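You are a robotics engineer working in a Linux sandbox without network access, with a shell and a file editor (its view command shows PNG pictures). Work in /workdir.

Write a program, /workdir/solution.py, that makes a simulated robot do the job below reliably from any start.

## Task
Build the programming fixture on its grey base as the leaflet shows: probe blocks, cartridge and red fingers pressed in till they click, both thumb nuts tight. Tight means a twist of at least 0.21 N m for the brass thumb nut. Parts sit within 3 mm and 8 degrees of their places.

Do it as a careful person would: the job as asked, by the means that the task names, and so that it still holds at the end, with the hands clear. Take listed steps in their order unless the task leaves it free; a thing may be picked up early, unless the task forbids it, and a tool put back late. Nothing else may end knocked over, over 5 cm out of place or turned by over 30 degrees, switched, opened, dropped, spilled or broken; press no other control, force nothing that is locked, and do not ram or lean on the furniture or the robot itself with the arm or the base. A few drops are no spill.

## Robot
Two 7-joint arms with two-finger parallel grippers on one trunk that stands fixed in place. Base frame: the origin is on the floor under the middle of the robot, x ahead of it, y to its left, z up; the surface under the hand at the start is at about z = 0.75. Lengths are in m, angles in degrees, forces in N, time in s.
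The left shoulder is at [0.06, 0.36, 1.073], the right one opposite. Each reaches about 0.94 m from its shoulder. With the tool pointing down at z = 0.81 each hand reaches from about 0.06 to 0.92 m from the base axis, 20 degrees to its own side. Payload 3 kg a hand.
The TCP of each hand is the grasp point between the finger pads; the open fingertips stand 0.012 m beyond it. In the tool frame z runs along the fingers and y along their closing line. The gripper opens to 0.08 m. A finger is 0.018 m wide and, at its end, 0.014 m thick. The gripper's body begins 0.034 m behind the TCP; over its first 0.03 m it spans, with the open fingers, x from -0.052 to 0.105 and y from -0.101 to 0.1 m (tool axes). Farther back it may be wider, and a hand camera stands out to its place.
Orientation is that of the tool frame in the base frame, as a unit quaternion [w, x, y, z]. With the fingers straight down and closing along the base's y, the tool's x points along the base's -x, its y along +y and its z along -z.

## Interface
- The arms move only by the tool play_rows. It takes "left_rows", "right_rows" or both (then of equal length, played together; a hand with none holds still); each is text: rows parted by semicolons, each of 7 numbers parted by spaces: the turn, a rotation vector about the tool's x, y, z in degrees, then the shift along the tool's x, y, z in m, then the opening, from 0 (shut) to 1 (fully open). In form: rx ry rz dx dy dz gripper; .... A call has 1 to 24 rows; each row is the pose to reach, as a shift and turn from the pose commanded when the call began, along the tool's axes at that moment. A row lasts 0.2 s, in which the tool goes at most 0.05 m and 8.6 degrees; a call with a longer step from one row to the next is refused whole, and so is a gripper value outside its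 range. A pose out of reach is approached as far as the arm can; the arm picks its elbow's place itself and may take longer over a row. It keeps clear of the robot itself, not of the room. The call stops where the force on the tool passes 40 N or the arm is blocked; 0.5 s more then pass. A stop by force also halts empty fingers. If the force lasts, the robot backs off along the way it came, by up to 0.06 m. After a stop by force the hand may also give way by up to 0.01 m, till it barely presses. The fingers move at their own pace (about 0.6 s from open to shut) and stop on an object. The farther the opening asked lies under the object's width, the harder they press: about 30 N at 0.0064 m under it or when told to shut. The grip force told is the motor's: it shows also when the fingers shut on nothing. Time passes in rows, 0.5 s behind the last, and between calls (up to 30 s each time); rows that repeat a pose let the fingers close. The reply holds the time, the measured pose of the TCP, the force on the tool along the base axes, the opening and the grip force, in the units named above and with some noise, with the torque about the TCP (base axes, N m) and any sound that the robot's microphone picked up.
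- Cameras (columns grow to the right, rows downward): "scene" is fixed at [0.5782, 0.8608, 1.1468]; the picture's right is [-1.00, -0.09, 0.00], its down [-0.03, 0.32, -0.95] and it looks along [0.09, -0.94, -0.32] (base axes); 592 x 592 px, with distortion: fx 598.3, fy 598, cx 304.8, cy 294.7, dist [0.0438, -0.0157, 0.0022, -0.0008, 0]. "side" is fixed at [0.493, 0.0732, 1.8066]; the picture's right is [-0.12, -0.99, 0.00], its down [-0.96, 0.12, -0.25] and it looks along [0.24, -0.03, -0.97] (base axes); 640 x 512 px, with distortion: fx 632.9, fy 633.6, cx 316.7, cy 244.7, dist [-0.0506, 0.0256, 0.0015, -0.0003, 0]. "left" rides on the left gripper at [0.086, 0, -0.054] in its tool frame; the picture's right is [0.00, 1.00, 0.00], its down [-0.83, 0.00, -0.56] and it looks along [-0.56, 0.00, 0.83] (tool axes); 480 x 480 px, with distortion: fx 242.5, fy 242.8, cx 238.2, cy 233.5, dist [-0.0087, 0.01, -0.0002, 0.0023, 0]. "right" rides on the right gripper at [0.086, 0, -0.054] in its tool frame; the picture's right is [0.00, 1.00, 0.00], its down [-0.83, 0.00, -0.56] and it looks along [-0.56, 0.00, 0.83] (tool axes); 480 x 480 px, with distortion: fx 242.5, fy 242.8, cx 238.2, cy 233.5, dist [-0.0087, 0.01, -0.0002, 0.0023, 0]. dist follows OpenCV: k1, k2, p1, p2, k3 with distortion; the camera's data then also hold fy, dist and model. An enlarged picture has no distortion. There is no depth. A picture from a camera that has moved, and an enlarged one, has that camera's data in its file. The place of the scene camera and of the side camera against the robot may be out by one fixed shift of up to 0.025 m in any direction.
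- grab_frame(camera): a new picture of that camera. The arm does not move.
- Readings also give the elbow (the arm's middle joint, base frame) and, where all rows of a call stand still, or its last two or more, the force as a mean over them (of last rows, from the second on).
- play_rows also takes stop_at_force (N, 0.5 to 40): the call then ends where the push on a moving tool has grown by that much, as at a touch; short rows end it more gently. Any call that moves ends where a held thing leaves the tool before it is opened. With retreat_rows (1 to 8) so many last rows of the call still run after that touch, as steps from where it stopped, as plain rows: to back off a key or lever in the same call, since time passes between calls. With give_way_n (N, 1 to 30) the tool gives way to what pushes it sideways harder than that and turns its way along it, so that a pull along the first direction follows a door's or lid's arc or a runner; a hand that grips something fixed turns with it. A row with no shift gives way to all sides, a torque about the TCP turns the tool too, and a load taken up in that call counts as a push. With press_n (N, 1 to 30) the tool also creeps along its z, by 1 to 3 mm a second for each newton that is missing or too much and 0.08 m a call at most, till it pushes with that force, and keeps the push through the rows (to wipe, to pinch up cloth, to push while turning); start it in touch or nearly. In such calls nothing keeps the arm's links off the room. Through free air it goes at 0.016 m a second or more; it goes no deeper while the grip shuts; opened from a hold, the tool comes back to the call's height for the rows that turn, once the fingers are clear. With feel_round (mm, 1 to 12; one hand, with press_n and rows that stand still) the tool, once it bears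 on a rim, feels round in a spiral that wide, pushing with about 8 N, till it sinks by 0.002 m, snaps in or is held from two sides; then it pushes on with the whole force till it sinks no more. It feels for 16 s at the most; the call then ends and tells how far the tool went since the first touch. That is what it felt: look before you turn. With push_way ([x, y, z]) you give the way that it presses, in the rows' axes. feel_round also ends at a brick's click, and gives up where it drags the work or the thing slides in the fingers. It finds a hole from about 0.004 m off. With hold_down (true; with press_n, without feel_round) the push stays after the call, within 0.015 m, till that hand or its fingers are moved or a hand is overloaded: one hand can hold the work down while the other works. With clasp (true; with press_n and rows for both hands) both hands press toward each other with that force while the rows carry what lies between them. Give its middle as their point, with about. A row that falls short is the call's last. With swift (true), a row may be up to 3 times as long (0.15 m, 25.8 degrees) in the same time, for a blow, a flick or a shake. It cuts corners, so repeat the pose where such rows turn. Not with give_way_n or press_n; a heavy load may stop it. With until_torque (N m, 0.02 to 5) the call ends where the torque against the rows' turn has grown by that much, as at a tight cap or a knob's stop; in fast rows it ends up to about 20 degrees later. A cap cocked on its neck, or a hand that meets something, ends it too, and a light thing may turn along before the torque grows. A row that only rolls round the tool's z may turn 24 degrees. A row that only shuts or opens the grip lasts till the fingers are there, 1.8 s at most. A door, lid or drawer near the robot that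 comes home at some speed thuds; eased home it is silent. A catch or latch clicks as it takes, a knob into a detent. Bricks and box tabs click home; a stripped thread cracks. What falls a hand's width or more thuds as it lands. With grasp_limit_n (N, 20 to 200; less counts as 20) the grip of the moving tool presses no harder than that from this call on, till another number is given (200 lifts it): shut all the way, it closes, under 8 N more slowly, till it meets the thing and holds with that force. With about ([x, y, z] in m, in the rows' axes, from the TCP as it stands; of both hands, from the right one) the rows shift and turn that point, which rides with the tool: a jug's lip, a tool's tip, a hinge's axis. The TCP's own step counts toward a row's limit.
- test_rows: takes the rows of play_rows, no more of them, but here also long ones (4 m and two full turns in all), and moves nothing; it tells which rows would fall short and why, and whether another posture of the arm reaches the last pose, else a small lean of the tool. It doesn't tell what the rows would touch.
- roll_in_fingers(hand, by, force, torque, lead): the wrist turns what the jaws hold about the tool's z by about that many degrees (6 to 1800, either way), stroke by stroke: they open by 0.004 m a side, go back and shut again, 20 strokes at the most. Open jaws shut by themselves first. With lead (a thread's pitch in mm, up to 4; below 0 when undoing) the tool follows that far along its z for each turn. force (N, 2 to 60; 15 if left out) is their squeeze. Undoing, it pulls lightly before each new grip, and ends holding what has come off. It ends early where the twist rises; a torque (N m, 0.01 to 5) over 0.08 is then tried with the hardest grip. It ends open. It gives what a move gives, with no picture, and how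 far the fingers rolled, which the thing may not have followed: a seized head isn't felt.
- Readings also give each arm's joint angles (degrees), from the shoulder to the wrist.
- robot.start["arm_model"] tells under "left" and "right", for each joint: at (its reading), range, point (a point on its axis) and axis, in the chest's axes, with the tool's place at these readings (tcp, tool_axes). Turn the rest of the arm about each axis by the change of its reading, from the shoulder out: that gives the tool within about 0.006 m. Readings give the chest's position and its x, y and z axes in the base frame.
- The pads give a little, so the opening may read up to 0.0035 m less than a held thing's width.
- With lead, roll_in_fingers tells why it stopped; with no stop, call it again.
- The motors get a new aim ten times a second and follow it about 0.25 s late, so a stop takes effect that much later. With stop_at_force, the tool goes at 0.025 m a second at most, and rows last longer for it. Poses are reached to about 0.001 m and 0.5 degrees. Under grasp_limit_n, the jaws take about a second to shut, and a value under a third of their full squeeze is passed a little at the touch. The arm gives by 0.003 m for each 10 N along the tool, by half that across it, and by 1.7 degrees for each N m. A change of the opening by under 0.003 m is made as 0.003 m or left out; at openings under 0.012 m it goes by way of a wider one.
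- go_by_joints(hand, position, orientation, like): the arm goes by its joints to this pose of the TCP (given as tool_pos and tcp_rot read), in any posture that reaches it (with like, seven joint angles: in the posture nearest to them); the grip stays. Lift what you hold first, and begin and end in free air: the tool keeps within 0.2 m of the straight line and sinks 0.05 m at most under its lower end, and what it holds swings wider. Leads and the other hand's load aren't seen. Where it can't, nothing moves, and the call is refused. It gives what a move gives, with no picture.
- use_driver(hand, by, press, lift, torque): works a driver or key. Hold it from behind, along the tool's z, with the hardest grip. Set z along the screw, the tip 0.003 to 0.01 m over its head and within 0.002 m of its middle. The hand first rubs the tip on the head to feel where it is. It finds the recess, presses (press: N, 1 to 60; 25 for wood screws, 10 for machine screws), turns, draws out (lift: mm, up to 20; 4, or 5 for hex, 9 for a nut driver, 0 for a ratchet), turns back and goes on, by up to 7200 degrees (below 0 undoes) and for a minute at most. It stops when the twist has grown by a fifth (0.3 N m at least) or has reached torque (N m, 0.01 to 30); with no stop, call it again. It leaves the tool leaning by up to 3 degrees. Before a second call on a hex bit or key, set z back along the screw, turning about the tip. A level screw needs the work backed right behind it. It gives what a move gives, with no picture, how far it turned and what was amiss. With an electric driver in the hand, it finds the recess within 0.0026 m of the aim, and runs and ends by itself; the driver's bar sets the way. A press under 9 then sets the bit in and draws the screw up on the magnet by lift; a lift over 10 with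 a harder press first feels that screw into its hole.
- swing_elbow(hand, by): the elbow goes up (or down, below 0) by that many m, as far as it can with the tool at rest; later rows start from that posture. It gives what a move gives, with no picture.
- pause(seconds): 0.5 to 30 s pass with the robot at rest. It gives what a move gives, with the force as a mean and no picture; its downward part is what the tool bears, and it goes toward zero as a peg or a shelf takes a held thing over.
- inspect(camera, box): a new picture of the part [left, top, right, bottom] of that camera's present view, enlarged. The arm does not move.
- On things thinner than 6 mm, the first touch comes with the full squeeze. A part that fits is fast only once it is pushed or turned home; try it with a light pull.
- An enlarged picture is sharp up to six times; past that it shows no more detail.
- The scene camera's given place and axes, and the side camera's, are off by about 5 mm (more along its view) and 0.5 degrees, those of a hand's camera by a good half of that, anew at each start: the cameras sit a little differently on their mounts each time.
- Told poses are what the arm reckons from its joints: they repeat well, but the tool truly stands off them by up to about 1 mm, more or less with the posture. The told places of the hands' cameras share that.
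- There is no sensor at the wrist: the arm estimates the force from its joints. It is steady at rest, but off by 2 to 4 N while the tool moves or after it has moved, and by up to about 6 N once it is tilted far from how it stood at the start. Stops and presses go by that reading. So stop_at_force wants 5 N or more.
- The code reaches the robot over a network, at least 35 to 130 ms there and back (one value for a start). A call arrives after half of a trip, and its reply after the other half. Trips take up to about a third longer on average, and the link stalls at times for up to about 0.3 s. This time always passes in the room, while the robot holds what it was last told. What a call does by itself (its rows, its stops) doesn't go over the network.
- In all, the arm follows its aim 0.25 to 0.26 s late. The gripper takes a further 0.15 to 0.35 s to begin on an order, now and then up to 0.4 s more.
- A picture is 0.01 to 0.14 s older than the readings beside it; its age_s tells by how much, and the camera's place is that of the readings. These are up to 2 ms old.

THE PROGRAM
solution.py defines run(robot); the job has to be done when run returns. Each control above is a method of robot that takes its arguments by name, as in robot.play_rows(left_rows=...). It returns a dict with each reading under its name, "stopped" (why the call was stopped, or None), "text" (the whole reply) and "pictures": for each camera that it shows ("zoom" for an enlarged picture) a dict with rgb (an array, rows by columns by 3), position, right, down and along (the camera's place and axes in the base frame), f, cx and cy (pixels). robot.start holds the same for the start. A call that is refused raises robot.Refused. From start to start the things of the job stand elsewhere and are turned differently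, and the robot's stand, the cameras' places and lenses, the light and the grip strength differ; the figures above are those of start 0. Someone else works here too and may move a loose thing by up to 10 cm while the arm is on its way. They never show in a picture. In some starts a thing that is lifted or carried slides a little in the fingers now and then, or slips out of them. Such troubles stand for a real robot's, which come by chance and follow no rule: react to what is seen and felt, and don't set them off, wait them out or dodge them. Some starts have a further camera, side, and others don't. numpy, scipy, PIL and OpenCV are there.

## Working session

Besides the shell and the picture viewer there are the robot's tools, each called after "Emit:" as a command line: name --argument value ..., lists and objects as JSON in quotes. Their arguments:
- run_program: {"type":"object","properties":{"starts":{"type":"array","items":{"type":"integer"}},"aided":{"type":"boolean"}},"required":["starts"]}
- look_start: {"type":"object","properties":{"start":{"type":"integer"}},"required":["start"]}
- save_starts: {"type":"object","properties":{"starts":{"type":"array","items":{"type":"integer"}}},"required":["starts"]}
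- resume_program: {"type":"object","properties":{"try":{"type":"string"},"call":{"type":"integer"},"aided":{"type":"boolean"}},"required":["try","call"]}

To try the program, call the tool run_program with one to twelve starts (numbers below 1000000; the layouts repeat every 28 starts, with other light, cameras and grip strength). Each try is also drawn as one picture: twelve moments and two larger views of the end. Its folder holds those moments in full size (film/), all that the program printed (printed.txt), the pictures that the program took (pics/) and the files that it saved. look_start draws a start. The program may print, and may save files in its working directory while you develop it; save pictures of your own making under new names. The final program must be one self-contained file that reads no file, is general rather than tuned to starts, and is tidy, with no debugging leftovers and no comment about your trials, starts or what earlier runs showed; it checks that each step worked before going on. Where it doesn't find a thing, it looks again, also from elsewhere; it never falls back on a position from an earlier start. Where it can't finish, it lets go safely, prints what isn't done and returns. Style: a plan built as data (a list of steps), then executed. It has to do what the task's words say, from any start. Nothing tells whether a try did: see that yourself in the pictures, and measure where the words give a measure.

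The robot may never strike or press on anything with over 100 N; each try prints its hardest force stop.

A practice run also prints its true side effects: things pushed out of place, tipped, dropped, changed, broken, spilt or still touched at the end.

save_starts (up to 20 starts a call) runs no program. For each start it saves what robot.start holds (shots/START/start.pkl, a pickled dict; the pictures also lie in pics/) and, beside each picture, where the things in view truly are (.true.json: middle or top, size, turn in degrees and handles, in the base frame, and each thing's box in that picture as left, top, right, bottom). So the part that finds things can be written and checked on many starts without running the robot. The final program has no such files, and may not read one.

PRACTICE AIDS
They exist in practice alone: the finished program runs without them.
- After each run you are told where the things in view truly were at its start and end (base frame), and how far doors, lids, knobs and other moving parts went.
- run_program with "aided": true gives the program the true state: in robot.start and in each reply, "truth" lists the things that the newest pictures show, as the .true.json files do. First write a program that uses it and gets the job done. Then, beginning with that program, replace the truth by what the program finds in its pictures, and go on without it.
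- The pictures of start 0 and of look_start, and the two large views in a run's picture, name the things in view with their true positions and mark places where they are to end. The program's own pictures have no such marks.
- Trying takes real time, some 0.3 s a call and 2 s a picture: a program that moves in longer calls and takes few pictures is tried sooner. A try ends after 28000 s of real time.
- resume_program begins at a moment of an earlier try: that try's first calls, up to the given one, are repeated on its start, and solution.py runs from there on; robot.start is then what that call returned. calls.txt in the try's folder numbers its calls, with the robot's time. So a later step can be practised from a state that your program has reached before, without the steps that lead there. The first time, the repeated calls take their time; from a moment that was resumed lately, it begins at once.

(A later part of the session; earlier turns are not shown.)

Emit:
run_program --starts '[82,83,84,85,86,87,88,89,90,91,92,93]' --aided false

```text
start 82: the program ran to its end; ended at 1333 s after 1065 calls; force stops 0; side effects: none; picture: runs/049_start82/film.png
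truly, at the start (base frame, m): cream nest plate middle [0.64, 0.386, 0.769], turned -92.0 degrees; orange pressure bar middle [0.745, 0.381, 0.77], turned -92.0 degrees; short white sleeve middle [0.838, 0.456, 0.761], turned -92.0 degrees; long black sleeve middle [0.836, 0.404, 0.766], turned -92.0 degrees; short white sleeve middle [0.834, 0.352, 0.761], turned -92.0 degrees; long black sleeve middle [0.832, 0.3, 0.766], turned -92.0 degrees; steel locating pin middle [0.85, -0.114, 0.782], turned -100.0 degrees; steel locating pin middle [0.843, -0.153, 0.782], turned -100.0 degrees; steel locating pin middle [0.836, -0.192, 0.782], turned -100.0 degrees; steel locating pin middle [0.829, -0.232, 0.782], turned -100.0 degrees; brown probe block middle [0.711, -0.189, 0.762], turned -85.0 degrees; red pressure finger middle [0.822, -0.271, 0.773], turned -100.0 degrees; brass thumb nut middle [0.608, -0.074, 0.757], turned -56.0 degrees; brown probe block middle [0.688, -0.271, 0.762], turned -130.0 degrees; red pressure finger middle [0.815, -0.311, 0.773], turned -100.0 degrees; brass thumb nut middle [0.618, -0.193, 0.757], turned -110.0 degrees
truly, at the end (base frame, m): cream nest plate middle [0.771, 0.04, 0.797], turned 90.0 degrees; orange pressure bar middle [0.77, 0.039, 0.828], turned 90.0 degrees; short white sleeve middle [0.77, -0.042, 0.787], turned -123.0 degrees; long black sleeve middle [0.769, -0.042, 0.812], turned -134.0 degrees; short white sleeve middle [0.771, 0.122, 0.787], turned -103.0 degrees; long black sleeve middle [0.77, 0.122, 0.812], turned -116.0 degrees; steel locating pin middle [0.791, -0.001, 0.802], turned -147.0 degrees; steel locating pin middle [0.75, 0.081, 0.802], turned -106.0 degrees; steel locating pin middle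 [0.75, 0.017, 0.802], turned -114.0 degrees; steel locating pin middle [0.791, 0.063, 0.802], turned -80.0 degrees; brown probe block middle [0.77, 0.072, 0.792], turned -90.0 degrees; red pressure finger middle [0.77, 0.007, 0.825], turned -112.0 degrees; brass thumb nut middle [0.77, 0.122, 0.839], turned -33.0 degrees; brown probe block middle [0.77, 0.008, 0.792], turned -90.0 degrees; red pressure finger middle [0.77, 0.071, 0.825], turned -69.0 degrees; brass thumb nut middle [0.77, -0.042, 0.839], turned -116.0 degrees

start 83: the program ran to its end; ended at 1423 s after 1107 calls; force stops 0; side effects: none; picture: runs/049_start83/film.png
truly, at the start (base frame, m): cream nest plate middle [0.666, 0.348, 0.769], turned -65.0 degrees; orange pressure bar middle [0.761, 0.392, 0.77], turned -65.0 degrees; short white sleeve middle [0.811, 0.5, 0.761], turned -65.0 degrees; long black sleeve middle [0.833, 0.453, 0.766], turned -65.0 degrees; short white sleeve middle [0.854, 0.406, 0.761], turned -65.0 degrees; long black sleeve middle [0.876, 0.359, 0.766], turned -65.0 degrees; steel locating pin middle [0.839, -0.124, 0.782], turned -83.0 degrees; steel locating pin middle [0.843, -0.164, 0.782], turned -83.0 degrees; steel locating pin middle [0.848, -0.203, 0.782], turned -83.0 degrees; steel locating pin middle [0.853, -0.243, 0.782], turned -83.0 degrees; brown probe block middle [0.726, -0.112, 0.762], turned -86.0 degrees; red pressure finger middle [0.858, -0.283, 0.773], turned -83.0 degrees; brass thumb nut middle [0.678, -0.11, 0.757], turned -51.0 degrees; brown probe block middle [0.708, -0.202, 0.762], turned -64.0 degrees; red pressure finger middle [0.862, -0.322, 0.773], turned -83.0 degrees; brass thumb nut middle [0.603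, -0.173, 0.757], turned -78.0 degrees
truly, at the end (base frame, m): cream nest plate middle [0.77, 0.04, 0.797], turned -90.0 degrees; orange pressure bar middle [0.77, 0.039, 0.828], turned -90.0 degrees; short white sleeve middle [0.77, 0.122, 0.787], turned -87.0 degrees; long black sleeve middle [0.77, 0.122, 0.812], turned -93.0 degrees; short white sleeve middle [0.77, -0.042, 0.787], turned -114.0 degrees; long black sleeve middle [0.771, -0.042, 0.812], turned -97.0 degrees; steel locating pin middle [0.75, 0.017, 0.802], turned -91.0 degrees; steel locating pin middle [0.75, 0.081, 0.802], turned -88.0 degrees; steel locating pin middle [0.79, 0.063, 0.802], turned -61.0 degrees; steel locating pin middle [0.79, -0.002, 0.802], turned -142.0 degrees; brown probe block middle [0.77, 0.008, 0.792], turned -91.0 degrees; red pressure finger middle [0.77, 0.007, 0.825], turned -47.0 degrees; brass thumb nut middle [0.77, -0.042, 0.839], turned -63.0 degrees; brown probe block middle [0.77, 0.072, 0.792], turned -90.0 degrees; red pressure finger middle [0.77, 0.071, 0.825], turned -66.0 degrees; brass thumb nut middle [0.77, 0.122, 0.839], turned -62.0 degrees
the pressure bar slipped out of the fingers
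the left arm stopped: stopped in row 4 (left hand): the held thing left the tool; the commanded pose is now the measured one

start 84: the program ran to its end; ended at 1466 s after 1122 calls; force stops 0; side effects: none; picture: runs/049_start84/film.png
truly, at the start (base frame, m): cream nest plate middle [0.658, 0.295, 0.769], turned -85.0 degrees; orange pressure bar middle [0.763, 0.304, 0.77], turned -85.0 degrees; short white sleeve middle [0.846, 0.39, 0.761], turned -85.0 degrees; long black sleeve middle [0.85, 0.338, 0.766], turned -85.0 degrees; short white sleeve middle [0.855, 0.286, 0.761], turned -85.0 degrees; long black sleeve middle [0.859, 0.234, 0.766], turned -85.0 degrees; steel locating pin middle [0.838, -0.173, 0.782], turned -100.0 degrees; steel locating pin middle [0.831, -0.213, 0.782], turned -100.0 degrees; steel locating pin middle [0.824, -0.252, 0.782], turned -100.0 degrees; steel locating pin middle [0.818, -0.292, 0.782], turned -100.0 degrees; brown probe block middle [0.708, -0.126, 0.762], turned -48.0 degrees; red pressure finger middle [0.811, -0.331, 0.773], turned -100.0 degrees; brass thumb nut middle [0.675, -0.188, 0.757], turned -70.0 degrees; brown probe block middle [0.62, -0.127, 0.762], turned -121.0 degrees; red pressure finger middle [0.804, -0.371, 0.773], turned -100.0 degrees; brass thumb nut middle [0.617, -0.253, 0.757], turned -76.0 degrees
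truly, at the end (base frame, m): cream nest plate middle [0.771, 0.04, 0.797], turned -90.0 degrees; orange pressure bar middle [0.77, 0.04, 0.828], turned -90.0 degrees; short white sleeve middle [0.77, 0.122, 0.787], turned -101.0 degrees; long black sleeve middle [0.77, 0.122, 0.812], turned -114.0 degrees; short white sleeve middle [0.77, -0.043, 0.787], turned -96.0 degrees; long black sleeve middle [0.769, -0.042, 0.812], turned -114.0 degrees; steel locating pin middle [0.75, 0.081, 0.802], turned -105.0 degrees; steel locating pin middle [0.751, 0.017, 0.802], turned -114.0 degrees; brown probe block middle [0.77, 0.008, 0.792], turned -90.0 degrees; red pressure finger middle [0.77, 0.072, 0.825], turned -102.0 degrees; brass thumb nut middle [0.77, 0.122, 0.839], turned -45.0 degrees; brown probe block middle [0.77, 0.072, 0.792], turned -90.0 degrees; red pressure finger middle [0.77, 0.008, 0.825], turned -84.0 degrees; brass thumb nut middle [0.77, -0.042, 0.839], turned -70.0 degrees; green firmware cartridge middle [0.818, 0.04, 0.795], turned -90.0 degrees; blue plate rest middle [0.745, 0.303, 0.758], turned -85.0 degrees
the probe block is no longer where it was

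start 85: the program ran to its end; ended at 1452 s after 1114 calls; force stops 0; side effects: none; picture: runs/049_start85/film.png
truly, at the start (base frame, m): cream nest plate middle [0.645, 0.384, 0.769], turned -98.0 degrees; orange pressure bar middle [0.749, 0.369, 0.77], turned -98.0 degrees; short white sleeve middle [0.849, 0.434, 0.761], turned -98.0 degrees; long black sleeve middle [0.841, 0.382, 0.766], turned -98.0 degrees; short white sleeve middle [0.834, 0.331, 0.761], turned -98.0 degrees; long black sleeve middle [0.827, 0.279, 0.766], turned -98.0 degrees; steel locating pin middle [0.876, -0.206, 0.782], turned -104.0 degrees; steel locating pin middle [0.866, -0.245, 0.782], turned -104.0 degrees; steel locating pin middle [0.856, -0.284, 0.782], turned -104.0 degrees; steel locating pin middle [0.846, -0.323, 0.782], turned -104.0 degrees; brown probe block middle [0.719, -0.175, 0.762], turned -61.0 degrees; red pressure finger middle [0.837, -0.362, 0.773], turned -104.0 degrees; brass thumb nut middle [0.643, -0.109, 0.757], turned -117.0 degrees; brown probe block middle [0.746, -0.286, 0.762], turned -97.0 degrees; red pressure finger middle [0.827, -0.401, 0.773], turned -104.0 degrees; brass thumb nut middle [0.641, -0.172, 0.757], turned -118.0 degrees
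truly, at the end (base frame, m): cream nest plate middle [0.771, 0.04, 0.797], turned 90.0 degrees; orange pressure bar middle [0.77, 0.04, 0.828], turned 90.0 degrees; short white sleeve middle [0.77, -0.042, 0.787], turned -146.0 degrees; long black sleeve middle [0.77, -0.042, 0.812], turned -133.0 degrees; short white sleeve middle [0.77, 0.123, 0.787], turned -114.0 degrees; long black sleeve middle [0.771, 0.122, 0.812], turned -110.0 degrees; steel locating pin middle [0.751, 0.081, 0.802], turned -110.0 degrees; steel locating pin middle [0.79, -0.001, 0.802], turned -147.0 degrees; steel locating pin middle [0.751, 0.017, 0.802], turned -111.0 degrees; brown probe block middle [0.77, 0.072, 0.792], turned -90.0 degrees; red pressure finger middle [0.77, 0.072, 0.825], turned -76.0 degrees; brass thumb nut middle [0.77, 0.122, 0.839], turned -95.0 degrees; brown probe block middle [0.77, 0.008, 0.792], turned -90.0 degrees; red pressure finger middle [0.77, 0.008, 0.825], turned -127.0 degrees; brass thumb nut middle [0.77, -0.042, 0.839], turned -122.0 degrees; green firmware cartridge middle [0.818, 0.04, 0.795], turned -90.0 degrees
the probe block slipped out of the fingers
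the right arm stopped: stopped in row 3 (right hand): the held thing left the tool; the commanded pose is now the measured one
the thumb nut is no longer where it was

start 86: the program ran to its end; ended at 1739 s after 1263 calls; force stops 0; side effects: none; picture: runs/049_start86/film.png
truly, at the start (base frame, m): cream nest plate middle [0.627, 0.378, 0.769], turned -97.0 degrees; orange pressure bar middle [0.731, 0.365, 0.77], turned -97.0 degrees; short white sleeve middle [0.83, 0.432, 0.761], turned -97.0 degrees; long black sleeve middle [0.824, 0.38, 0.766], turned -97.0 degrees; short white sleeve middle [0.818, 0.329, 0.761], turned -97.0 degrees; long black sleeve middle [0.811, 0.277, 0.766], turned -97.0 degrees; steel locating pin middle [0.803, -0.187, 0.782], turned -73.0 degrees; steel locating pin middle [0.815, -0.225, 0.782], turned -73.0 degrees; steel locating pin middle [0.826, -0.264, 0.782], turned -73.0 degrees; steel locating pin middle [0.838, -0.302, 0.782], turned -73.0 degrees; brown probe block middle [0.657, -0.114, 0.762], turned -48.0 degrees; red pressure finger middle [0.849, -0.34, 0.773], turned -73.0 degrees; brass thumb nut middle [0.578, -0.13, 0.757], turned -56.0 degrees; brown probe block middle [0.719, -0.214, 0.762], turned -100.0 degrees; red pressure finger middle [0.86, -0.379, 0.773], turned -73.0 degrees; brass thumb nut middle [0.569, -0.186, 0.757], turned -117.0 degrees
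truly, at the end (base frame, m): cream nest plate middle [0.77, 0.039, 0.797], turned 90.0 degrees; orange pressure bar middle [0.77, 0.04, 0.828], turned 90.0 degrees; short white sleeve middle [0.77, -0.042, 0.787], turned -137.0 degrees; long black sleeve middle [0.77, 0.121, 0.812], turned -118.0 degrees; short white sleeve middle [0.77, 0.122, 0.787], turned -110.0 degrees; long black sleeve middle [0.769, -0.042, 0.812], turned -111.0 degrees; steel locating pin middle [0.75, 0.08, 0.802], turned -79.0 degrees; steel locating pin middle [0.75, 0.017, 0.802], turned -95.0 degrees; steel locating pin middle [0.79, -0.002, 0.802], turned -117.0 degrees; steel locating pin middle [0.79, 0.062, 0.802], turned -60.0 degrees; brown probe block middle [0.77, 0.072, 0.792], turned -90.0 degrees; red pressure finger middle [0.766, -0.153, 0.756], turned 150.0 degrees; brass thumb nut middle [0.77, 0.122, 0.839], turned -38.0 degrees; brown probe block middle [0.77, 0.008, 0.792], turned -90.0 degrees; red pressure finger middle [0.769, 0.008, 0.825], turned -52.0 degrees; brass thumb nut middle [0.77, -0.042, 0.839], turned -121.0 degrees
the red finger slipped out of the fingers
the right arm stopped: stopped in row 10 (right hand): the held thing left the tool; the commanded pose is now the measured one
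no red finger is to be found
no red finger is to be found
no red finger is to be found
no red finger is to be found
not done: red finger at (32, 0, -17) mm on the pressure bar

start 87: the program ran to its end; ended at 1535 s after 1165 calls; force stops 0; side effects: none; picture: runs/049_start87/film.png
truly, at the start (base frame, m): cream nest plate middle [0.672, 0.28, 0.769], turned -76.0 degrees; orange pressure bar middle [0.774, 0.305, 0.77], turned -76.0 degrees; short white sleeve middle [0.843, 0.402, 0.761], turned -76.0 degrees; long black sleeve middle [0.855, 0.352, 0.766], turned -76.0 degrees; short white sleeve middle [0.867, 0.301, 0.761], turned -76.0 degrees; long black sleeve middle [0.88, 0.251, 0.766], turned -76.0 degrees; steel locating pin middle [0.819, -0.147, 0.782], turned -74.0 degrees; steel locating pin middle [0.83, -0.186, 0.782], turned -74.0 degrees; steel locating pin middle [0.841, -0.224, 0.782], turned -74.0 degrees; steel locating pin middle [0.852, -0.263, 0.782], turned -74.0 degrees; brown probe block middle [0.72, -0.171, 0.762], turned -68.0 degrees; red pressure finger middle [0.863, -0.301, 0.773], turned -74.0 degrees; brass thumb nut middle [0.627, -0.212, 0.757], turned -114.0 degrees; brown probe block middle [0.717, -0.267, 0.762], turned -86.0 degrees; red pressure finger middle [0.873, -0.34, 0.773], turned -74.0 degrees; brass thumb nut middle [0.611, -0.268, 0.757], turned -72.0 degrees
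truly, at the end (base frame, m): cream nest plate middle [0.77, 0.039, 0.797], turned -90.0 degrees; orange pressure bar middle [0.769, 0.04, 0.828], turned -90.0 degrees; short white sleeve middle [0.77, 0.121, 0.787], turned -102.0 degrees; long black sleeve middle [0.77, 0.122, 0.812], turned -76.0 degrees; short white sleeve middle [0.77, -0.042, 0.787], turned -109.0 degrees; long black sleeve middle [0.77, -0.042, 0.812], turned -93.0 degrees; steel locating pin middle [0.75, 0.016, 0.802], turned -102.0 degrees; steel locating pin middle [0.79, -0.002, 0.802], turned -126.0 degrees; steel locating pin middle [0.79, 0.062, 0.802], turned -59.0 degrees; steel locating pin middle [0.75, 0.08, 0.802], turned -78.0 degrees; brown probe block middle [0.77, 0.008, 0.792], turned 90.0 degrees; red pressure finger middle [0.769, 0.072, 0.825], turned -48.0 degrees; brass thumb nut middle [0.77, -0.042, 0.839], turned -122.0 degrees; brown probe block middle [0.77, 0.072, 0.792], turned -90.0 degrees; red pressure finger middle [0.769, 0.008, 0.825], turned -87.0 degrees; brass thumb nut middle [0.77, 0.122, 0.839], turned -47.0 degrees
the cartridge is no longer where it was
the red finger slipped out of the fingers

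start 88: the program ran to its end; ended at 1314 s after 1075 calls; force stops 0; side effects: none; picture: runs/049_start88/film.png
truly, at the start (base frame, m): cream nest plate middle [0.648, 0.328, 0.769], turned -103.0 degrees; orange pressure bar middle [0.751, 0.305, 0.77], turned -103.0 degrees; short white sleeve middle [0.855, 0.362, 0.761], turned -103.0 degrees; long black sleeve middle [0.844, 0.311, 0.766], turned -103.0 degrees; short white sleeve middle [0.833, 0.261, 0.761], turned -103.0 degrees; long black sleeve middle [0.822, 0.21, 0.766], turned -103.0 degrees; steel locating pin middle [0.866, -0.187, 0.782], turned -98.0 degrees; steel locating pin middle [0.861, -0.226, 0.782], turned -98.0 degrees; steel locating pin middle [0.856, -0.266, 0.782], turned -98.0 degrees; steel locating pin middle [0.85, -0.306, 0.782], turned -98.0 degrees; brown probe block middle [0.635, -0.079, 0.762], turned -51.0 degrees; red pressure finger middle [0.845, -0.345, 0.773], turned -98.0 degrees; brass thumb nut middle [0.563, -0.066, 0.757], turned -70.0 degrees; brown probe block middle [0.766, -0.235, 0.762], turned -130.0 degrees; red pressure finger middle [0.84, -0.385, 0.773], turned -98.0 degrees; brass thumb nut middle [0.658, -0.145, 0.757], turned -119.0 degrees
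truly, at the end (base frame, m): cream nest plate middle [0.77, 0.04, 0.797], turned 90.0 degrees; orange pressure bar middle [0.77, 0.04, 0.828], turned 90.0 degrees; short white sleeve middle [0.77, -0.042, 0.787], turned -136.0 degrees; long black sleeve middle [0.77, -0.042, 0.812], turned -131.0 degrees; short white sleeve middle [0.769, 0.122, 0.787], turned -126.0 degrees; long black sleeve middle [0.77, 0.121, 0.812], turned -121.0 degrees; steel locating pin middle [0.751, 0.081, 0.802], turned -100.0 degrees; steel locating pin middle [0.75, 0.017, 0.802], turned -119.0 degrees; steel locating pin middle [0.79, 0.063, 0.802], turned -84.0 degrees; brown probe block middle [0.77, 0.072, 0.792], turned -90.0 degrees; red pressure finger middle [0.77, 0.072, 0.825], turned -69.0 degrees; brass thumb nut middle [0.77, 0.122, 0.839], turned -47.0 degrees; brown probe block middle [0.77, 0.008, 0.792], turned -90.0 degrees; red pressure finger middle [0.77, 0.008, 0.825], turned -119.0 degrees; brass thumb nut middle [0.77, -0.042, 0.839], turned -116.0 degrees; green firmware cartridge middle [0.818, 0.04, 0.795], turned -90.0 degrees

start 89: the program ran to its end; ended at 1361 s after 1106 calls; force stops 0; side effects: none; picture: runs/049_start89/film.png
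truly, at the start (base frame, m): cream nest plate middle [0.636, 0.364, 0.769], turned -100.0 degrees; orange pressure bar middle [0.739, 0.347, 0.77], turned -100.0 degrees; short white sleeve middle [0.841, 0.408, 0.761], turned -100.0 degrees; long black sleeve middle [0.832, 0.357, 0.766], turned -100.0 degrees; short white sleeve middle [0.824, 0.306, 0.761], turned -100.0 degrees; long black sleeve middle [0.815, 0.254, 0.766], turned -100.0 degrees; steel locating pin middle [0.873, -0.185, 0.782], turned -102.0 degrees; steel locating pin middle [0.865, -0.224, 0.782], turned -102.0 degrees; steel locating pin middle [0.856, -0.263, 0.782], turned -102.0 degrees; steel locating pin middle [0.848, -0.302, 0.782], turned -102.0 degrees; brown probe block middle [0.733, -0.144, 0.762], turned -85.0 degrees; red pressure finger middle [0.84, -0.341, 0.773], turned -102.0 degrees; brass thumb nut middle [0.552, -0.173, 0.757], turned -91.0 degrees; brown probe block middle [0.641, -0.196, 0.762], turned -101.0 degrees; red pressure finger middle [0.831, -0.38, 0.773], turned -102.0 degrees; brass thumb nut middle [0.672, -0.252, 0.757], turned -112.0 degrees
truly, at the end (base frame, m): cream nest plate middle [0.769, 0.039, 0.797], turned 90.0 degrees; orange pressure bar middle [0.77, 0.04, 0.828], turned 90.0 degrees; short white sleeve middle [0.77, 0.122, 0.787], turned -132.0 degrees; long black sleeve middle [0.771, 0.122, 0.812], turned -124.0 degrees; short white sleeve middle [0.77, -0.042, 0.787], turned -121.0 degrees; long black sleeve middle [0.771, -0.042, 0.812], turned -125.0 degrees; steel locating pin middle [0.75, 0.08, 0.802], turned -109.0 degrees; steel locating pin middle [0.749, 0.016, 0.802], turned -116.0 degrees; steel locating pin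 middle [0.789, 0.063, 0.802], turned -82.0 degrees; brown probe block middle [0.77, 0.008, 0.792], turned -90.0 degrees; red pressure finger middle [0.77, 0.008, 0.825], turned -115.0 degrees; brass thumb nut middle [0.77, 0.122, 0.839], turned -71.0 degrees; brown probe block middle [0.77, 0.072, 0.792], turned -90.0 degrees; red pressure finger middle [0.771, 0.072, 0.825], turned -62.0 degrees; brass thumb nut middle [0.77, -0.042, 0.839], turned -104.0 degrees; green firmware cartridge middle [0.818, 0.04, 0.795], turned -90.0 degrees

start 90: the program ran to its end; ended at 1381 s after 1080 calls; force stops 0; side effects: none; picture: runs/049_start90/film.png
truly, at the start (base frame, m): cream nest plate middle [0.612, 0.303, 0.769], turned -97.0 degrees; orange pressure bar middle [0.716, 0.289, 0.77], turned -97.0 degrees; short white sleeve middle [0.815, 0.355, 0.761], turned -97.0 degrees; long black sleeve middle [0.808, 0.304, 0.766], turned -97.0 degrees; short white sleeve middle [0.802, 0.252, 0.761], turned -97.0 degrees; long black sleeve middle [0.795, 0.201, 0.766], turned -97.0 degrees; steel locating pin middle [0.883, -0.169, 0.782], turned -113.0 degrees; steel locating pin middle [0.867, -0.205, 0.782], turned -113.0 degrees; steel locating pin middle [0.851, -0.242, 0.782], turned -113.0 degrees; steel locating pin middle [0.836, -0.279, 0.782], turned -113.0 degrees; brown probe block middle [0.694, -0.116, 0.762], turned -99.0 degrees; red pressure finger middle [0.82, -0.316, 0.773], turned -113.0 degrees; brass thumb nut middle [0.627, -0.185, 0.757], turned -103.0 degrees; brown probe block middle [0.695, -0.213, 0.762], turned -72.0 degrees; red pressure finger middle [0.805, -0.353, 0.773], turned -113.0 degrees; brass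 thumb nut middle [0.667, -0.29, 0.757], turned -62.0 degrees
truly, at the end (base frame, m): cream nest plate middle [0.769, 0.04, 0.797], turned 90.0 degrees; orange pressure bar middle [0.77, 0.04, 0.828], turned 90.0 degrees; short white sleeve middle [0.77, 0.122, 0.787], turned -101.0 degrees; long black sleeve middle [0.77, 0.122, 0.812], turned -111.0 degrees; short white sleeve middle [0.77, -0.042, 0.787], turned -116.0 degrees; long black sleeve middle [0.77, -0.042, 0.812], turned -90.0 degrees; steel locating pin middle [0.789, 0.063, 0.802], turned -98.0 degrees; steel locating pin middle [0.789, -0.001, 0.802], turned -160.0 degrees; steel locating pin middle [0.749, 0.017, 0.802], turned -125.0 degrees; steel locating pin middle [0.749, 0.081, 0.802], turned -123.0 degrees; brown probe block middle [0.77, 0.072, 0.792], turned -90.0 degrees; red pressure finger middle [0.77, 0.008, 0.825], turned -103.0 degrees; brass thumb nut middle [0.77, 0.122, 0.839], turned -91.0 degrees; brown probe block middle [0.77, 0.008, 0.792], turned 90.0 degrees; red pressure finger middle [0.77, 0.072, 0.825], turned -83.0 degrees; brass thumb nut middle [0.77, -0.042, 0.839], turned -50.0 degrees

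start 91: the program ran to its end; ended at 1395 s after 1036 calls; force stops 0; side effects: none; picture: runs/049_start91/film.png
truly, at the start (base frame, m): cream nest plate middle [0.667, 0.317, 0.769], turned -67.0 degrees; orange pressure bar middle [0.764, 0.357, 0.77], turned -67.0 degrees; short white sleeve middle [0.817, 0.464, 0.761], turned -67.0 degrees; long black sleeve middle [0.837, 0.416, 0.766], turned -67.0 degrees; short white sleeve middle [0.857, 0.368, 0.761], turned -67.0 degrees; long black sleeve middle [0.877, 0.32, 0.766], turned -67.0 degrees; steel locating pin middle [0.824, -0.157, 0.782], turned -85.0 degrees; steel locating pin middle [0.827, -0.197, 0.782], turned -85.0 degrees; steel locating pin middle [0.83, -0.237, 0.782], turned -85.0 degrees; steel locating pin middle [0.834, -0.277, 0.782], turned -85.0 degrees; brown probe block middle [0.666, -0.185, 0.762], turned -93.0 degrees; red pressure finger middle [0.837, -0.317, 0.773], turned -85.0 degrees; brass thumb nut middle [0.606, -0.12, 0.757], turned -70.0 degrees; brown probe block middle [0.722, -0.218, 0.762], turned -113.0 degrees; red pressure finger middle [0.841, -0.357, 0.773], turned -85.0 degrees; brass thumb nut middle [0.565, -0.24, 0.757], turned -111.0 degrees
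truly, at the end (base frame, m): cream nest plate middle [0.77, 0.04, 0.797], turned -90.0 degrees; orange pressure bar middle [0.77, 0.04, 0.828], turned -90.0 degrees; short white sleeve middle [0.77, 0.122, 0.787], turned -91.0 degrees; long black sleeve middle [0.77, 0.122, 0.812], turned -87.0 degrees; short white sleeve middle [0.769, -0.042, 0.787], turned -106.0 degrees; long black sleeve middle [0.77, -0.042, 0.812], turned -98.0 degrees; steel locating pin middle [0.75, 0.017, 0.802], turned -113.0 degrees; steel locating pin middle [0.79, -0.001, 0.802], turned -140.0 degrees; steel locating pin middle [0.791, 0.063, 0.802], turned -74.0 degrees; steel locating pin middle [0.751, 0.081, 0.802], turned -91.0 degrees; brown probe block middle [0.77, 0.072, 0.792], turned -90.0 degrees; red pressure finger middle [0.77, 0.008, 0.825], turned -69.0 degrees; brass thumb nut middle [0.77, 0.122, 0.839], turned -63.0 degrees; brown probe block middle [0.77, 0.008, 0.792], turned -90.0 degrees; red pressure finger middle [0.77, 0.072, 0.825], turned -14.0 degrees; brass thumb nut middle [0.77, -0.042, 0.839], turned -111.0 degrees

start 92: the program ran to its end; ended at 1343 s after 1042 calls; force stops 0; side effects: none; picture: runs/049_start92/film.png
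truly, at the start (base frame, m): cream nest plate middle [0.664, 0.341, 0.769], turned -109.0 degrees; orange pressure bar middle [0.763, 0.307, 0.77], turned -109.0 degrees; short white sleeve middle [0.874, 0.351, 0.761], turned -109.0 degrees; long black sleeve middle [0.857, 0.302, 0.766], turned -109.0 degrees; short white sleeve middle [0.84, 0.253, 0.761], turned -109.0 degrees; long black sleeve middle [0.822, 0.203, 0.766], turned -109.0 degrees; steel locating pin middle [0.854, -0.166, 0.782], turned -106.0 degrees; steel locating pin middle [0.844, -0.205, 0.782], turned -106.0 degrees; steel locating pin middle [0.833, -0.243, 0.782], turned -106.0 degrees; steel locating pin middle [0.822, -0.282, 0.782], turned -106.0 degrees; brown probe block middle [0.644, -0.084, 0.762], turned -58.0 degrees; red pressure finger middle [0.811, -0.32, 0.773], turned -106.0 degrees; brass thumb nut middle [0.651, -0.161, 0.757], turned -100.0 degrees; brown probe block middle [0.71, -0.153, 0.762], turned -127.0 degrees; red pressure finger middle [0.801, -0.359, 0.773], turned -106.0 degrees; brass thumb nut middle [0.588, -0.258, 0.757], turned -100.0 degrees
truly, at the end (base frame, m): cream nest plate middle [0.77, 0.041, 0.797], turned 90.0 degrees; orange pressure bar middle [0.77, 0.04, 0.828], turned 90.0 degrees; short white sleeve middle [0.77, -0.042, 0.787], turned -133.0 degrees; long black sleeve middle [0.77, -0.042, 0.812], turned -141.0 degrees; short white sleeve middle [0.77, 0.122, 0.787], turned -113.0 degrees; long black sleeve middle [0.77, 0.121, 0.812], turned -132.0 degrees; steel locating pin middle [0.79, 0.0, 0.802], turned -148.0 degrees; steel locating pin middle [0.75, 0.082, 0.802], turned -117.0 degrees; steel locating pin middle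 [0.75, 0.018, 0.802], turned -131.0 degrees; steel locating pin middle [0.79, 0.064, 0.802], turned -95.0 degrees; brown probe block middle [0.77, 0.072, 0.792], turned -90.0 degrees; red pressure finger middle [0.77, 0.008, 0.825], turned -119.0 degrees; brass thumb nut middle [0.77, 0.122, 0.839], turned -76.0 degrees; brown probe block middle [0.77, 0.008, 0.792], turned -90.0 degrees; red pressure finger middle [0.77, 0.072, 0.825], turned -78.0 degrees; brass thumb nut middle [0.77, -0.042, 0.839], turned -86.0 degrees

start 93: the program ran to its end; ended at 1579 s after 1272 calls; force stops 0; side effects: none; picture: runs/049_start93/film.png
truly, at the start (base frame, m): cream nest plate middle [0.631, 0.362, 0.769], turned -76.0 degrees; orange pressure bar middle [0.734, 0.387, 0.77], turned -76.0 degrees; short white sleeve middle [0.803, 0.484, 0.761], turned -76.0 degrees; long black sleeve middle [0.815, 0.433, 0.766], turned -76.0 degrees; short white sleeve middle [0.827, 0.383, 0.761], turned -76.0 degrees; long black sleeve middle [0.839, 0.332, 0.766], turned -76.0 degrees; steel locating pin middle [0.877, -0.161, 0.782], turned -97.0 degrees; steel locating pin middle [0.872, -0.201, 0.782], turned -97.0 degrees; steel locating pin middle [0.866, -0.24, 0.782], turned -97.0 degrees; steel locating pin middle [0.861, -0.28, 0.782], turned -97.0 degrees; brown probe block middle [0.646, -0.113, 0.762], turned -57.0 degrees; red pressure finger middle [0.856, -0.32, 0.773], turned -97.0 degrees; brass thumb nut middle [0.639, -0.197, 0.757], turned -89.0 degrees; brown probe block middle [0.749, -0.171, 0.762], turned -62.0 degrees; red pressure finger middle [0.851, -0.36, 0.773], turned -97.0 degrees; brass thumb nut middle [0.649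, -0.326, 0.757], turned -107.0 degrees
truly, at the end (base frame, m): cream nest plate middle [0.77, 0.039, 0.797], turned -90.0 degrees; orange pressure bar middle [0.771, 0.04, 0.828], turned -90.0 degrees; short white sleeve middle [0.77, -0.042, 0.787], turned -138.0 degrees; long black sleeve middle [0.77, 0.122, 0.812], turned -98.0 degrees; short white sleeve middle [0.77, 0.122, 0.787], turned -102.0 degrees; long black sleeve middle [0.77, -0.042, 0.812], turned -106.0 degrees; steel locating pin middle [0.749, 0.017, 0.802], turned -104.0 degrees; steel locating pin middle [0.75, 0.08, 0.802], turned -103.0 degrees; brown probe block middle [0.77, 0.072, 0.792], turned -90.0 degrees; red pressure finger middle [0.771, 0.072, 0.825], turned -94.0 degrees; brass thumb nut middle [0.77, -0.042, 0.839], turned -68.0 degrees; brown probe block middle [0.77, 0.008, 0.792], turned 90.0 degrees; red pressure finger middle [0.77, 0.008, 0.825], turned -81.0 degrees; brass thumb nut middle [0.77, 0.122, 0.839], turned -71.0 degrees; green firmware cartridge middle [0.818, 0.04, 0.795], turned -90.0 degrees; blue plate rest middle [0.717, 0.383, 0.758], turned -76.0 degrees
the thumb nut slipped out of the fingers
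the left arm stopped: stopped in row 6 (left hand): the held thing left the tool; the commanded pose is now the measured one
```

```bash
cd /workdir && cp solution.py dev/solution_049.py && cp -r src dev/src_049 && ls runs/049_start86 runs/049_start86/pics | tail -70; grep -n "left the tool" -B3 -A12 runs/049_start86/calls.txt | cut -c1-200 | head -60; cat src/e_scene.py
```

```text
784_zoom.json
784_zoom.png
787_zoom.json
787_zoom.png
789_zoom.json
789_zoom.png
794_zoom.json
794_zoom.png
800_zoom.json
800_zoom.png
813_zoom.json
813_zoom.png
818_zoom.json
818_zoom.png
822_zoom.json
822_zoom.png
823_zoom.json
823_zoom.png
824_zoom.json
824_zoom.png
825_zoom.json
825_zoom.png
831_zoom.json
831_zoom.png
834_zoom.json
834_zoom.png
837_zoom.json
837_zoom.png
841_zoom.json
841_zoom.png
843_zoom.json
843_zoom.png
849_zoom.json
849_zoom.png
857_zoom.json
857_zoom.png
866_zoom.json
866_zoom.png
870_zoom.json
870_zoom.png
875_zoom.json
875_zoom.png
878_zoom.json
878_zoom.png
881_zoom.json
881_zoom.png
884_zoom.json
884_zoom.png
886_zoom.json
886_zoom.png
891_zoom.json
891_zoom.png
900_zoom.json
900_zoom.png
972_zoom.json
972_zoom.png
977_zoom.json
977_zoom.png
980_zoom.json
980_zoom.png
984_zoom.json
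984_zoom.png
987_zoom.json
987_zoom.png
989_zoom.json
989_zoom.png
994_zoom.json
994_zoom.png
999_zoom.json
999_zoom.png
# ---------------------------------------------------------------- what stands where

WORK_AREA = np.array([(0.46, -0.62), (0.98, 0.62)])
LEAFLET_X = 0.88    # what seems to lie on the table beyond this is printed on the leaflet
ON_PLANE = (0.01, 0.01, 10, 10, 10, 0.01)
NEAR_PLANE = (0.05, 0.05, 10, 5, 5, 1)
LYING = (12, 12, 12, 10, 10, 0.1)
ANYHOW = (12, 12, 12, 10, 10, 10)
PATCHES = sorted((np.array((x, y, 0)) * 0.05 for x in range(-3, 4) for y in range(-3, 4)), key=norm)[:29]


def in_work_area(points):
    return ((points[..., :2] > WORK_AREA[0]) & (points[..., :2] < WORK_AREA[1])).all(axis=-1)


def colour_mask(rgb, white, colour):
    hsv = cv2.cvtColor((rgb / white).astype(np.float32), cv2.COLOR_RGB2HSV)
    hsv[..., 0] = wrap(hsv[..., 0] - 120) + 120
    low, high = np.transpose(colour)
    return ((hsv >= low) & (hsv <= high)).all(axis=-1)


def silhouette(view, thing):
    mask = np.zeros(view.rgb.shape[:2], np.uint8)
    for solid in thing.kind.shape.solids:
        pixels = view.project(apply(thing.frame, solid.corners)).round().astype(np.int32)
        cv2.fillConvexPoly(mask, cv2.convexHull(pixels), 1)
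    return mask > 0


def contact_pixels(view, height):
    """The 24 gold contacts in the order of CONTACTS, or None unless all of them show."""
    gold = ndimage.gaussian_filter(view.rgb[..., 0] - view.rgb[..., 2], 0.6)
    gold -= np.median(gold)
    labels, count = ndimage.label(gold > np.maximum(35, 0.55 * ndimage.maximum_filter(gold, 9)))
    areas = np.bincount(labels.ravel())
    kept = [label for label in range(1, count + 1) if 8 < areas[label] < 500]
    if len(kept) < 24:
        return None
    pixels = np.array(ndimage.center_of_mass(gold.clip(min=0), ndimage.maximum_filter(labels, 3), kept))[:, ::-1]
    points = view.on_plane(pixels, height * UP)
    linked = np.linalg.matrix_power(norm(points[:, None] - points) < 5.5 * MM, 16)
    strips = [np.flatnonzero(row) for row in np.unique(linked, axis=0) if row.sum() == 8]
    if len(strips) != 3:
        return None
    strips.sort(key=lambda strip: norm(np.ptp(points[strip], axis=0)))
    along = points @ np.cross(points[strips[2]].mean(axis=0) - points[np.ravel(strips)].mean(axis=0), UP)
    order = [group[np.argsort(along[group])] for group in (np.ravel(strips[:2]), strips[2])]
    return pixels[np.concatenate(order)]


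@dataclass
class Sighting:
    """A view of the base's contacts, with the arm's readings."""
    view: View
    pixels: np.ndarray
    told: np.ndarray
    joints: np.ndarray

    def misses(self, tool, mount, base):
        local = apply(inverse(tool @ mount) @ base, CONTACTS)
        return (self.view.centre + self.view.focal * local[:, :2] / local[:, 2:] - self.pixels).ravel()

    def weights(self, base):
        """Weighs the misses, allowing for the pixels' noise and for the slight play of the whole hand."""
        plays = [pose(play[:3], turn(*play[3:])) for play in np.eye(7, 6, -1) * np.repeat([0.12 * MM, 0.02], 3)]
        misses = np.array([self.misses(self.told @ play, TOLD_MOUNT, base) for play in plays])
        slopes = misses[1:] - misses[0]
        return np.linalg.inv(np.linalg.cholesky(slopes.T @ slopes + 0.01 * np.eye(self.pixels.size)))


def solve_arm(arm, sightings, table):
    """The camera's true mount, the joints' errors and the base's pose; None if the sightings disagree."""
    seen = sightings[0].view.on_plane(sightings[0].pixels, (table + CONTACTS[0, 2]) * UP)
    guess = pose((*seen[:16, :2].mean(axis=0), table), turn(z=np.degrees(np.arctan2(*(seen[15] - seen[0])[1::-1]))))
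    weighed = [(sighting, sighting.weights(guess)) for sighting in sightings]
    spread = np.repeat([4 * MM, 0.3, 0.25, 50 * MM, 10], [3, 3, 7, 3, 1])

    def unpack(values):
        shift, swing, errors, place, (yaw,) = np.split(values * spread, [3, 6, 13, 16])
        return TOLD_MOUNT @ pose(shift, turn(*swing)), errors, guess @ pose(place, turn(z=yaw))

    def misses(values):
        mount, errors, base = unpack(values)
        return np.array([weights @ sighting.misses(arm.corrected(sighting.told, sighting.joints, errors), mount, base)
                         for sighting, weights in weighed])

    while len(weighed) >= 8:
        values = least_squares(lambda values: np.r_[values, misses(values).ravel()], np.zeros(17), max_nfev=6).x
        scatter = misses(values).std(axis=1)
        if scatter.max() < min(2.2 * np.median(scatter), 6):
            return unpack(values)
        del weighed[scatter.argmax()]
    return None


class Scene:
    """The things found so far."""

    def __init__(self):
        self.table = 0.75
        self.things = []
        self.last_seen = None    # where a thing was before it went missing
        self.bumps = []          # where the fingers have met something unseen

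    def all(self, kind):
        return [thing for thing in self.things if thing.kind is kind]

    def missing(self, kinds=KINDS):
        return [kind for kind in kinds if len(self.all(kind)) < kind.count]

    def forget(self, thing):
        self.last_seen = np.array((*thing.middle[:2], self.table + 0.03))
        self.things = [other for other in self.things if other is not thing]

    def cloud(self, without=None):
        clouds = [apply(thing.frame, thing.kind.shape.cloud) for thing in self.things if thing is not without]
        return np.vstack([np.zeros((0, 3)), *clouds, *self.bumps])

    def surroundings(self, thing):
        """The cloud of points on all other things, made finer close to this one."""
        others = [other for other in self.things if other is not thing]
        fine = np.vstack([apply(other.frame, other.kind.shape.fine_cloud) for other in others])
        return np.vstack([self.cloud(thing), fine[norm(fine - thing.middle) < 0.04]])

    def look_at(self, arm, thing, margin, points=None):
        """An enlarged view of a thing that knows what else is in the way."""
        view = arm.look_at(apply(thing.frame, thing.kind.shape.corners) if points is None else points, margin)
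        if arm.load:
            arm.load.frame = arm.tool @ arm.held
        view.blockers += [(other.frame, other.kind.shape.bulk, (0.5 if other is arm.load else -0.7) * MM)
                          for other in self.things if other is not thing
                          and norm(other.middle - thing.middle) < 0.06 + other.kind.shape.size.max() / 2
                          + thing.kind.shape.size.max() / 2]
        return view

    def floor_under(self, kind, point):
        """The height at which a thing of this kind would stand at a point."""
        floors = [self.table]
        for thing in self.things:
            if kind.widths and not thing.kind.small and thing.covers(point):
                top = thing.kind.shape.solids[0].corners[:, 2].max()
                floors.append(thing.frame[2, 3] + (RAIL_HEIGHT if thing.kind is TRAY and not kind.small else top))
        return max(floors)

    def white(self, view):
        """The table's colour in a wide view."""
        pixels = np.mgrid[0:view.size[0]:8, 0:int(0.6 * view.size[1]):8].reshape(2, -1).T
        pixels = pixels[in_work_area(view.on_plane(pixels.astype(float), self.table * UP))]
        colours = view.rgb[pixels[:, 1], pixels[:, 0]]
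        return np.median(colours[colours.min(axis=1) >= np.median(colours.min(axis=1))], axis=0)

    def spots(self, view, white, kind):
        """Places in a wide view where a thing of this kind may be, the likeliest first."""
        if kind.colour:
            mask = colour_mask(view.rgb, white, kind.colour)
            if not kind.widths:
                mask = ndimage.binary_fill_holes(ndimage.binary_opening(mask, iterations=kind is BASE and 3 or 1))
        else:
            blue = colour_mask(view.rgb, white, BLUE)
            mask = ndimage.binary_closing(blue, iterations=10) & ~blue
        for thing in self.things:
            if thing.kind.widths or not kind.widths:
                mask &= ~ndimage.binary_dilation(silhouette(view, thing), iterations=2)
        groups = ndimage.binary_closing(mask, iterations=25) | mask if kind is TRAY else mask
        labels, count = ndimage.label(groups)
        found = []
        for label in np.flatnonzero(np.bincount(labels.ravel())[1:] >= 8) + 1:
            pixels = np.argwhere(labels == label)[:, ::-1].astype(float)
            lift = kind.shape.solids[0].corners[:, 2].mean() - kind.shank * MM
            point = view.on_plane(pixels.mean(axis=0), (self.table + 0.03 + lift) * UP)[0]
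            floor = self.floor_under(kind, point)
            point = view.on_plane(pixels, (floor + lift) * UP)
            point = np.r_[cv2.minAreaRect(point[:, :2].astype(np.float32))[0], point[0, 2]]
            corners = point + kind.shape.solids[0].corners - kind.shape.solids[0].corners.mean(axis=0)
            ratio = len(pixels) / max(cv2.contourArea(cv2.convexHull(view.project(corners).astype(np.float32))), 1)
            if 0.25 < ratio < 2.6 and view.shows(point[None])[0]:
                found.append((abs(np.log(ratio)), point - lift * UP))
        return [point for _, point in sorted(found, key=lambda entry: entry[0])][:kind.count + 3]

    def candidates(self, view, white, kind):
        """Where to look for a thing more closely: each a point on the floor and a radius round it."""
        if kind is PIN:
            holes = [(rack, (x, 0, 30)) for rack in self.all(RACK) for x in RACK_HOLES]
            holes += [(plate, (*hole, 6)) for plate in self.all(PLATE) if plate.step for hole in PIN_HOLES]
            points = [apply(holder.frame, MM * np.array(hole)) for holder, hole in holes]
        else:
            points = self.spots(view, white, kind)
        if self.last_seen is not None and not kind.small:
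            points = [view.on_plane(view.project(point), (self.table + height) * UP)[0]
                      for point in points[:2] for height in (0.008, 0.035, 0.062, 0.09)]
        places = [(point, 0.008 + kind.shape.size.max() / 10) for point in points]
        if self.last_seen is not None and kind in (PIN, WHITE_SLEEVE, BLACK_SLEEVE):
            places += [(np.array((*point[:2], self.floor_under(kind, point))), 0.032)
                       for point in self.last_seen + PATCHES]
        return [(point, radius) for point, radius in places if view.shows(point[None] + 5 * MM * UP)[0]]

    def possible(self, thing):
        """Whether a thing may be where it seems: in the work area, and neither in print nor inside another."""
        point = thing.middle
        if thing.kind.widths:
            printed = point[0] > LEAFLET_X and self.floor_under(thing.kind, point) == self.table
            inside = any(other.holds(point) for other in self.things if other.kind.small or other.kind is BASE)
            if inside or point[2] < self.table or printed and self.last_seen is None:
                return False
        return in_work_area(point)

    def identify(self, arm, thing, point, radius):
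        """Fits a thing to an enlarged view of a place, and returns the share of its edges that agree."""
        kind, shape = thing.kind, thing.kind.shape
        view = self.look_at(arm, thing, 1.25 * radius)
        yaws = np.arange(0, max(kind.period, 1), 6 if kind.small else 2) - kind.period / 2 - 90
        if self.last_seen is None:
            guess = match(view, shape, [pose(thing.frame[:3, 3], turn(z=yaw)) for yaw in yaws], radius)
            thing.frame, share = fit([view], shape, guess, ON_PLANE, reaches=(9, 6, 4, 3))
            return share
        floors = {point[2]} | {self.floor_under(kind, point + offset * radius / 0.06) for offset in PATCHES[:9]}
        thing.doubt, best = view, 0.0
        for floor in {round(floor / 0.01): floor for floor in floors}.values() if kind.small else [point[2]]:
            spot = view.on_plane(view.project(point), floor * UP)[0]
            options = [([kind.resting(axes, spot) for axes in kind.tumbles()], 0.05)]
            if not kind.shank or any(other.covers(spot) for other in self.things if other.kind in (RACK, PLATE, BAR)):
                options.append(([pose(spot - kind.shank * MM * UP, turn(z=yaw)) for yaw in yaws], 0.0))
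            for guesses, handicap in options:
                guess = match(view.unblocked(), shape, guesses, radius)
                frame, share = fit([view], shape, guess, LYING if handicap else ON_PLANE, reaches=(14, 9, 6, 4, 3))
                share = share * view.exposure(shape, frame) - handicap
                known = any(other.holds(view.on_plane(view.project(apply(frame, shape.middle)), other.middle)[0])
                            for other in self.all(kind))
                if share > best and not known and self.possible(Thing(kind, frame)):
                    thing.frame, best = frame, share
        return best

    def survey(self, arm, kinds=KINDS):
        """Looks for the things that are still missing, from where the arm is. Returns the doubtful ones."""
        wide = arm.look()
        white, doubtful = self.white(wide), []
        for kind in self.missing(kinds):
            for point, radius in self.candidates(wide, white, kind):
                thing = Thing(kind, pose(point - kind.shank * MM * UP, turn(z=-90)))
                if not self.missing([kind]) or radius < 0.03 and not self.possible(thing):
                    continue
                share = self.identify(arm, thing, point, radius)
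                if share > (0.45 if thing.doubt else 0.55) and self.possible(thing):
                    if not thing.doubt:
                        self.things.append(thing)
                        continue
                    doubtful.append((share, thing))
                    if sum(share > 0.85 for share, _ in doubtful) >= kind.count - len(self.all(kind)):
                        break
        return [thing for _, thing in sorted(doubtful, key=lambda entry: -entry[0])][:5]

    def merit(self, kind, frame, share, views):
        """How well a pose tells which way up a thing is: by its edges, its marks and its height."""
        marks = sum(view.detail(kind.shape, frame, line) for view in views for line in kind.marks)
        sunk = max(self.table - apply(frame, kind.shape.corners)[:, 2].min(), 0)
        return share + (marks + 40 * frame[2, 2]) / 1000 - 0.04 * sunk / MM

    def verify(self, arm, thing):
        """Fits a doubtful thing to a second view from elsewhere, and returns how well the two bear it out."""
        shape, first = thing.kind.shape, thing.middle
        sight = first - thing.doubt.camera[:3, 3]
        guesses = [pose(sight * depth * MM / norm(sight)) @ thing.frame for depth in range(-36, 37, 4)]
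        view = self.look_at(arm, thing, 3 * MM, [apply(guess, shape.corners) for guess in guesses[::18]])
        guess = match(view, shape, guesses, 3 * MM)
        second = apply(guess, shape.middle)
        guess = pose(triangulate([thing.doubt, view], [first, second]) - second) @ guess
        thing.frame, share = fit([thing.doubt, view], shape, guess, ANYHOW, reaches=(14, 9, 6, 4, 3))
        views = [thing.doubt, self.look_at(arm, thing, 9 * MM)]
        twin = thing.frame @ turned_about(shape.middle, turn(x=180 * thing.kind.small))
        middles = [apply(match(view, shape, [twin], 8 * MM), shape.middle) for view in views]
        twin = pose(triangulate(views, middles) - thing.middle) @ twin
        thing.frame, share = max((fit(views, shape, guess, ANYHOW) for guess in (thing.frame, twin)),
                                 key=lambda result: self.merit(thing.kind, *result, views))
        if tilt_of(thing.frame) < (4 if thing.kind.small else 0.7):
            thing.frame = pose(thing.frame[:3, 3], turn(z=yaw_of(thing.frame)))
        return share * min(view.exposure(shape, thing.frame) for view in views)

    def admit(self, thing):
        if self.missing([thing.kind]) and self.possible(thing):
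            self.things.append(thing)

    def measure(self, arm, thing, radius, earlier=()):
        """Measures a thing anew from close by. Returns the views used, or None if it isn't there."""
        view = self.look_at(arm, thing, radius + 2 * MM)
        shape = thing.kind.shape
        frame, share = fit([view], shape, match(view, shape, [thing.frame], radius), ON_PLANE)
        views = [view]
        if earlier:
            middle = apply(frame, shape.middle)
            crossing = triangulate([earlier[-1], view], [thing.middle, middle])
            both, agreement = fit([*earlier, view], shape, pose(crossing - middle) @ frame, NEAR_PLANE)
            if agreement > max(share - 0.15, 0.6):
                frame, share, views = both, agreement, [*earlier, view]
        if share < 0.45:
            return None
        thing.frame = frame
        return views
```

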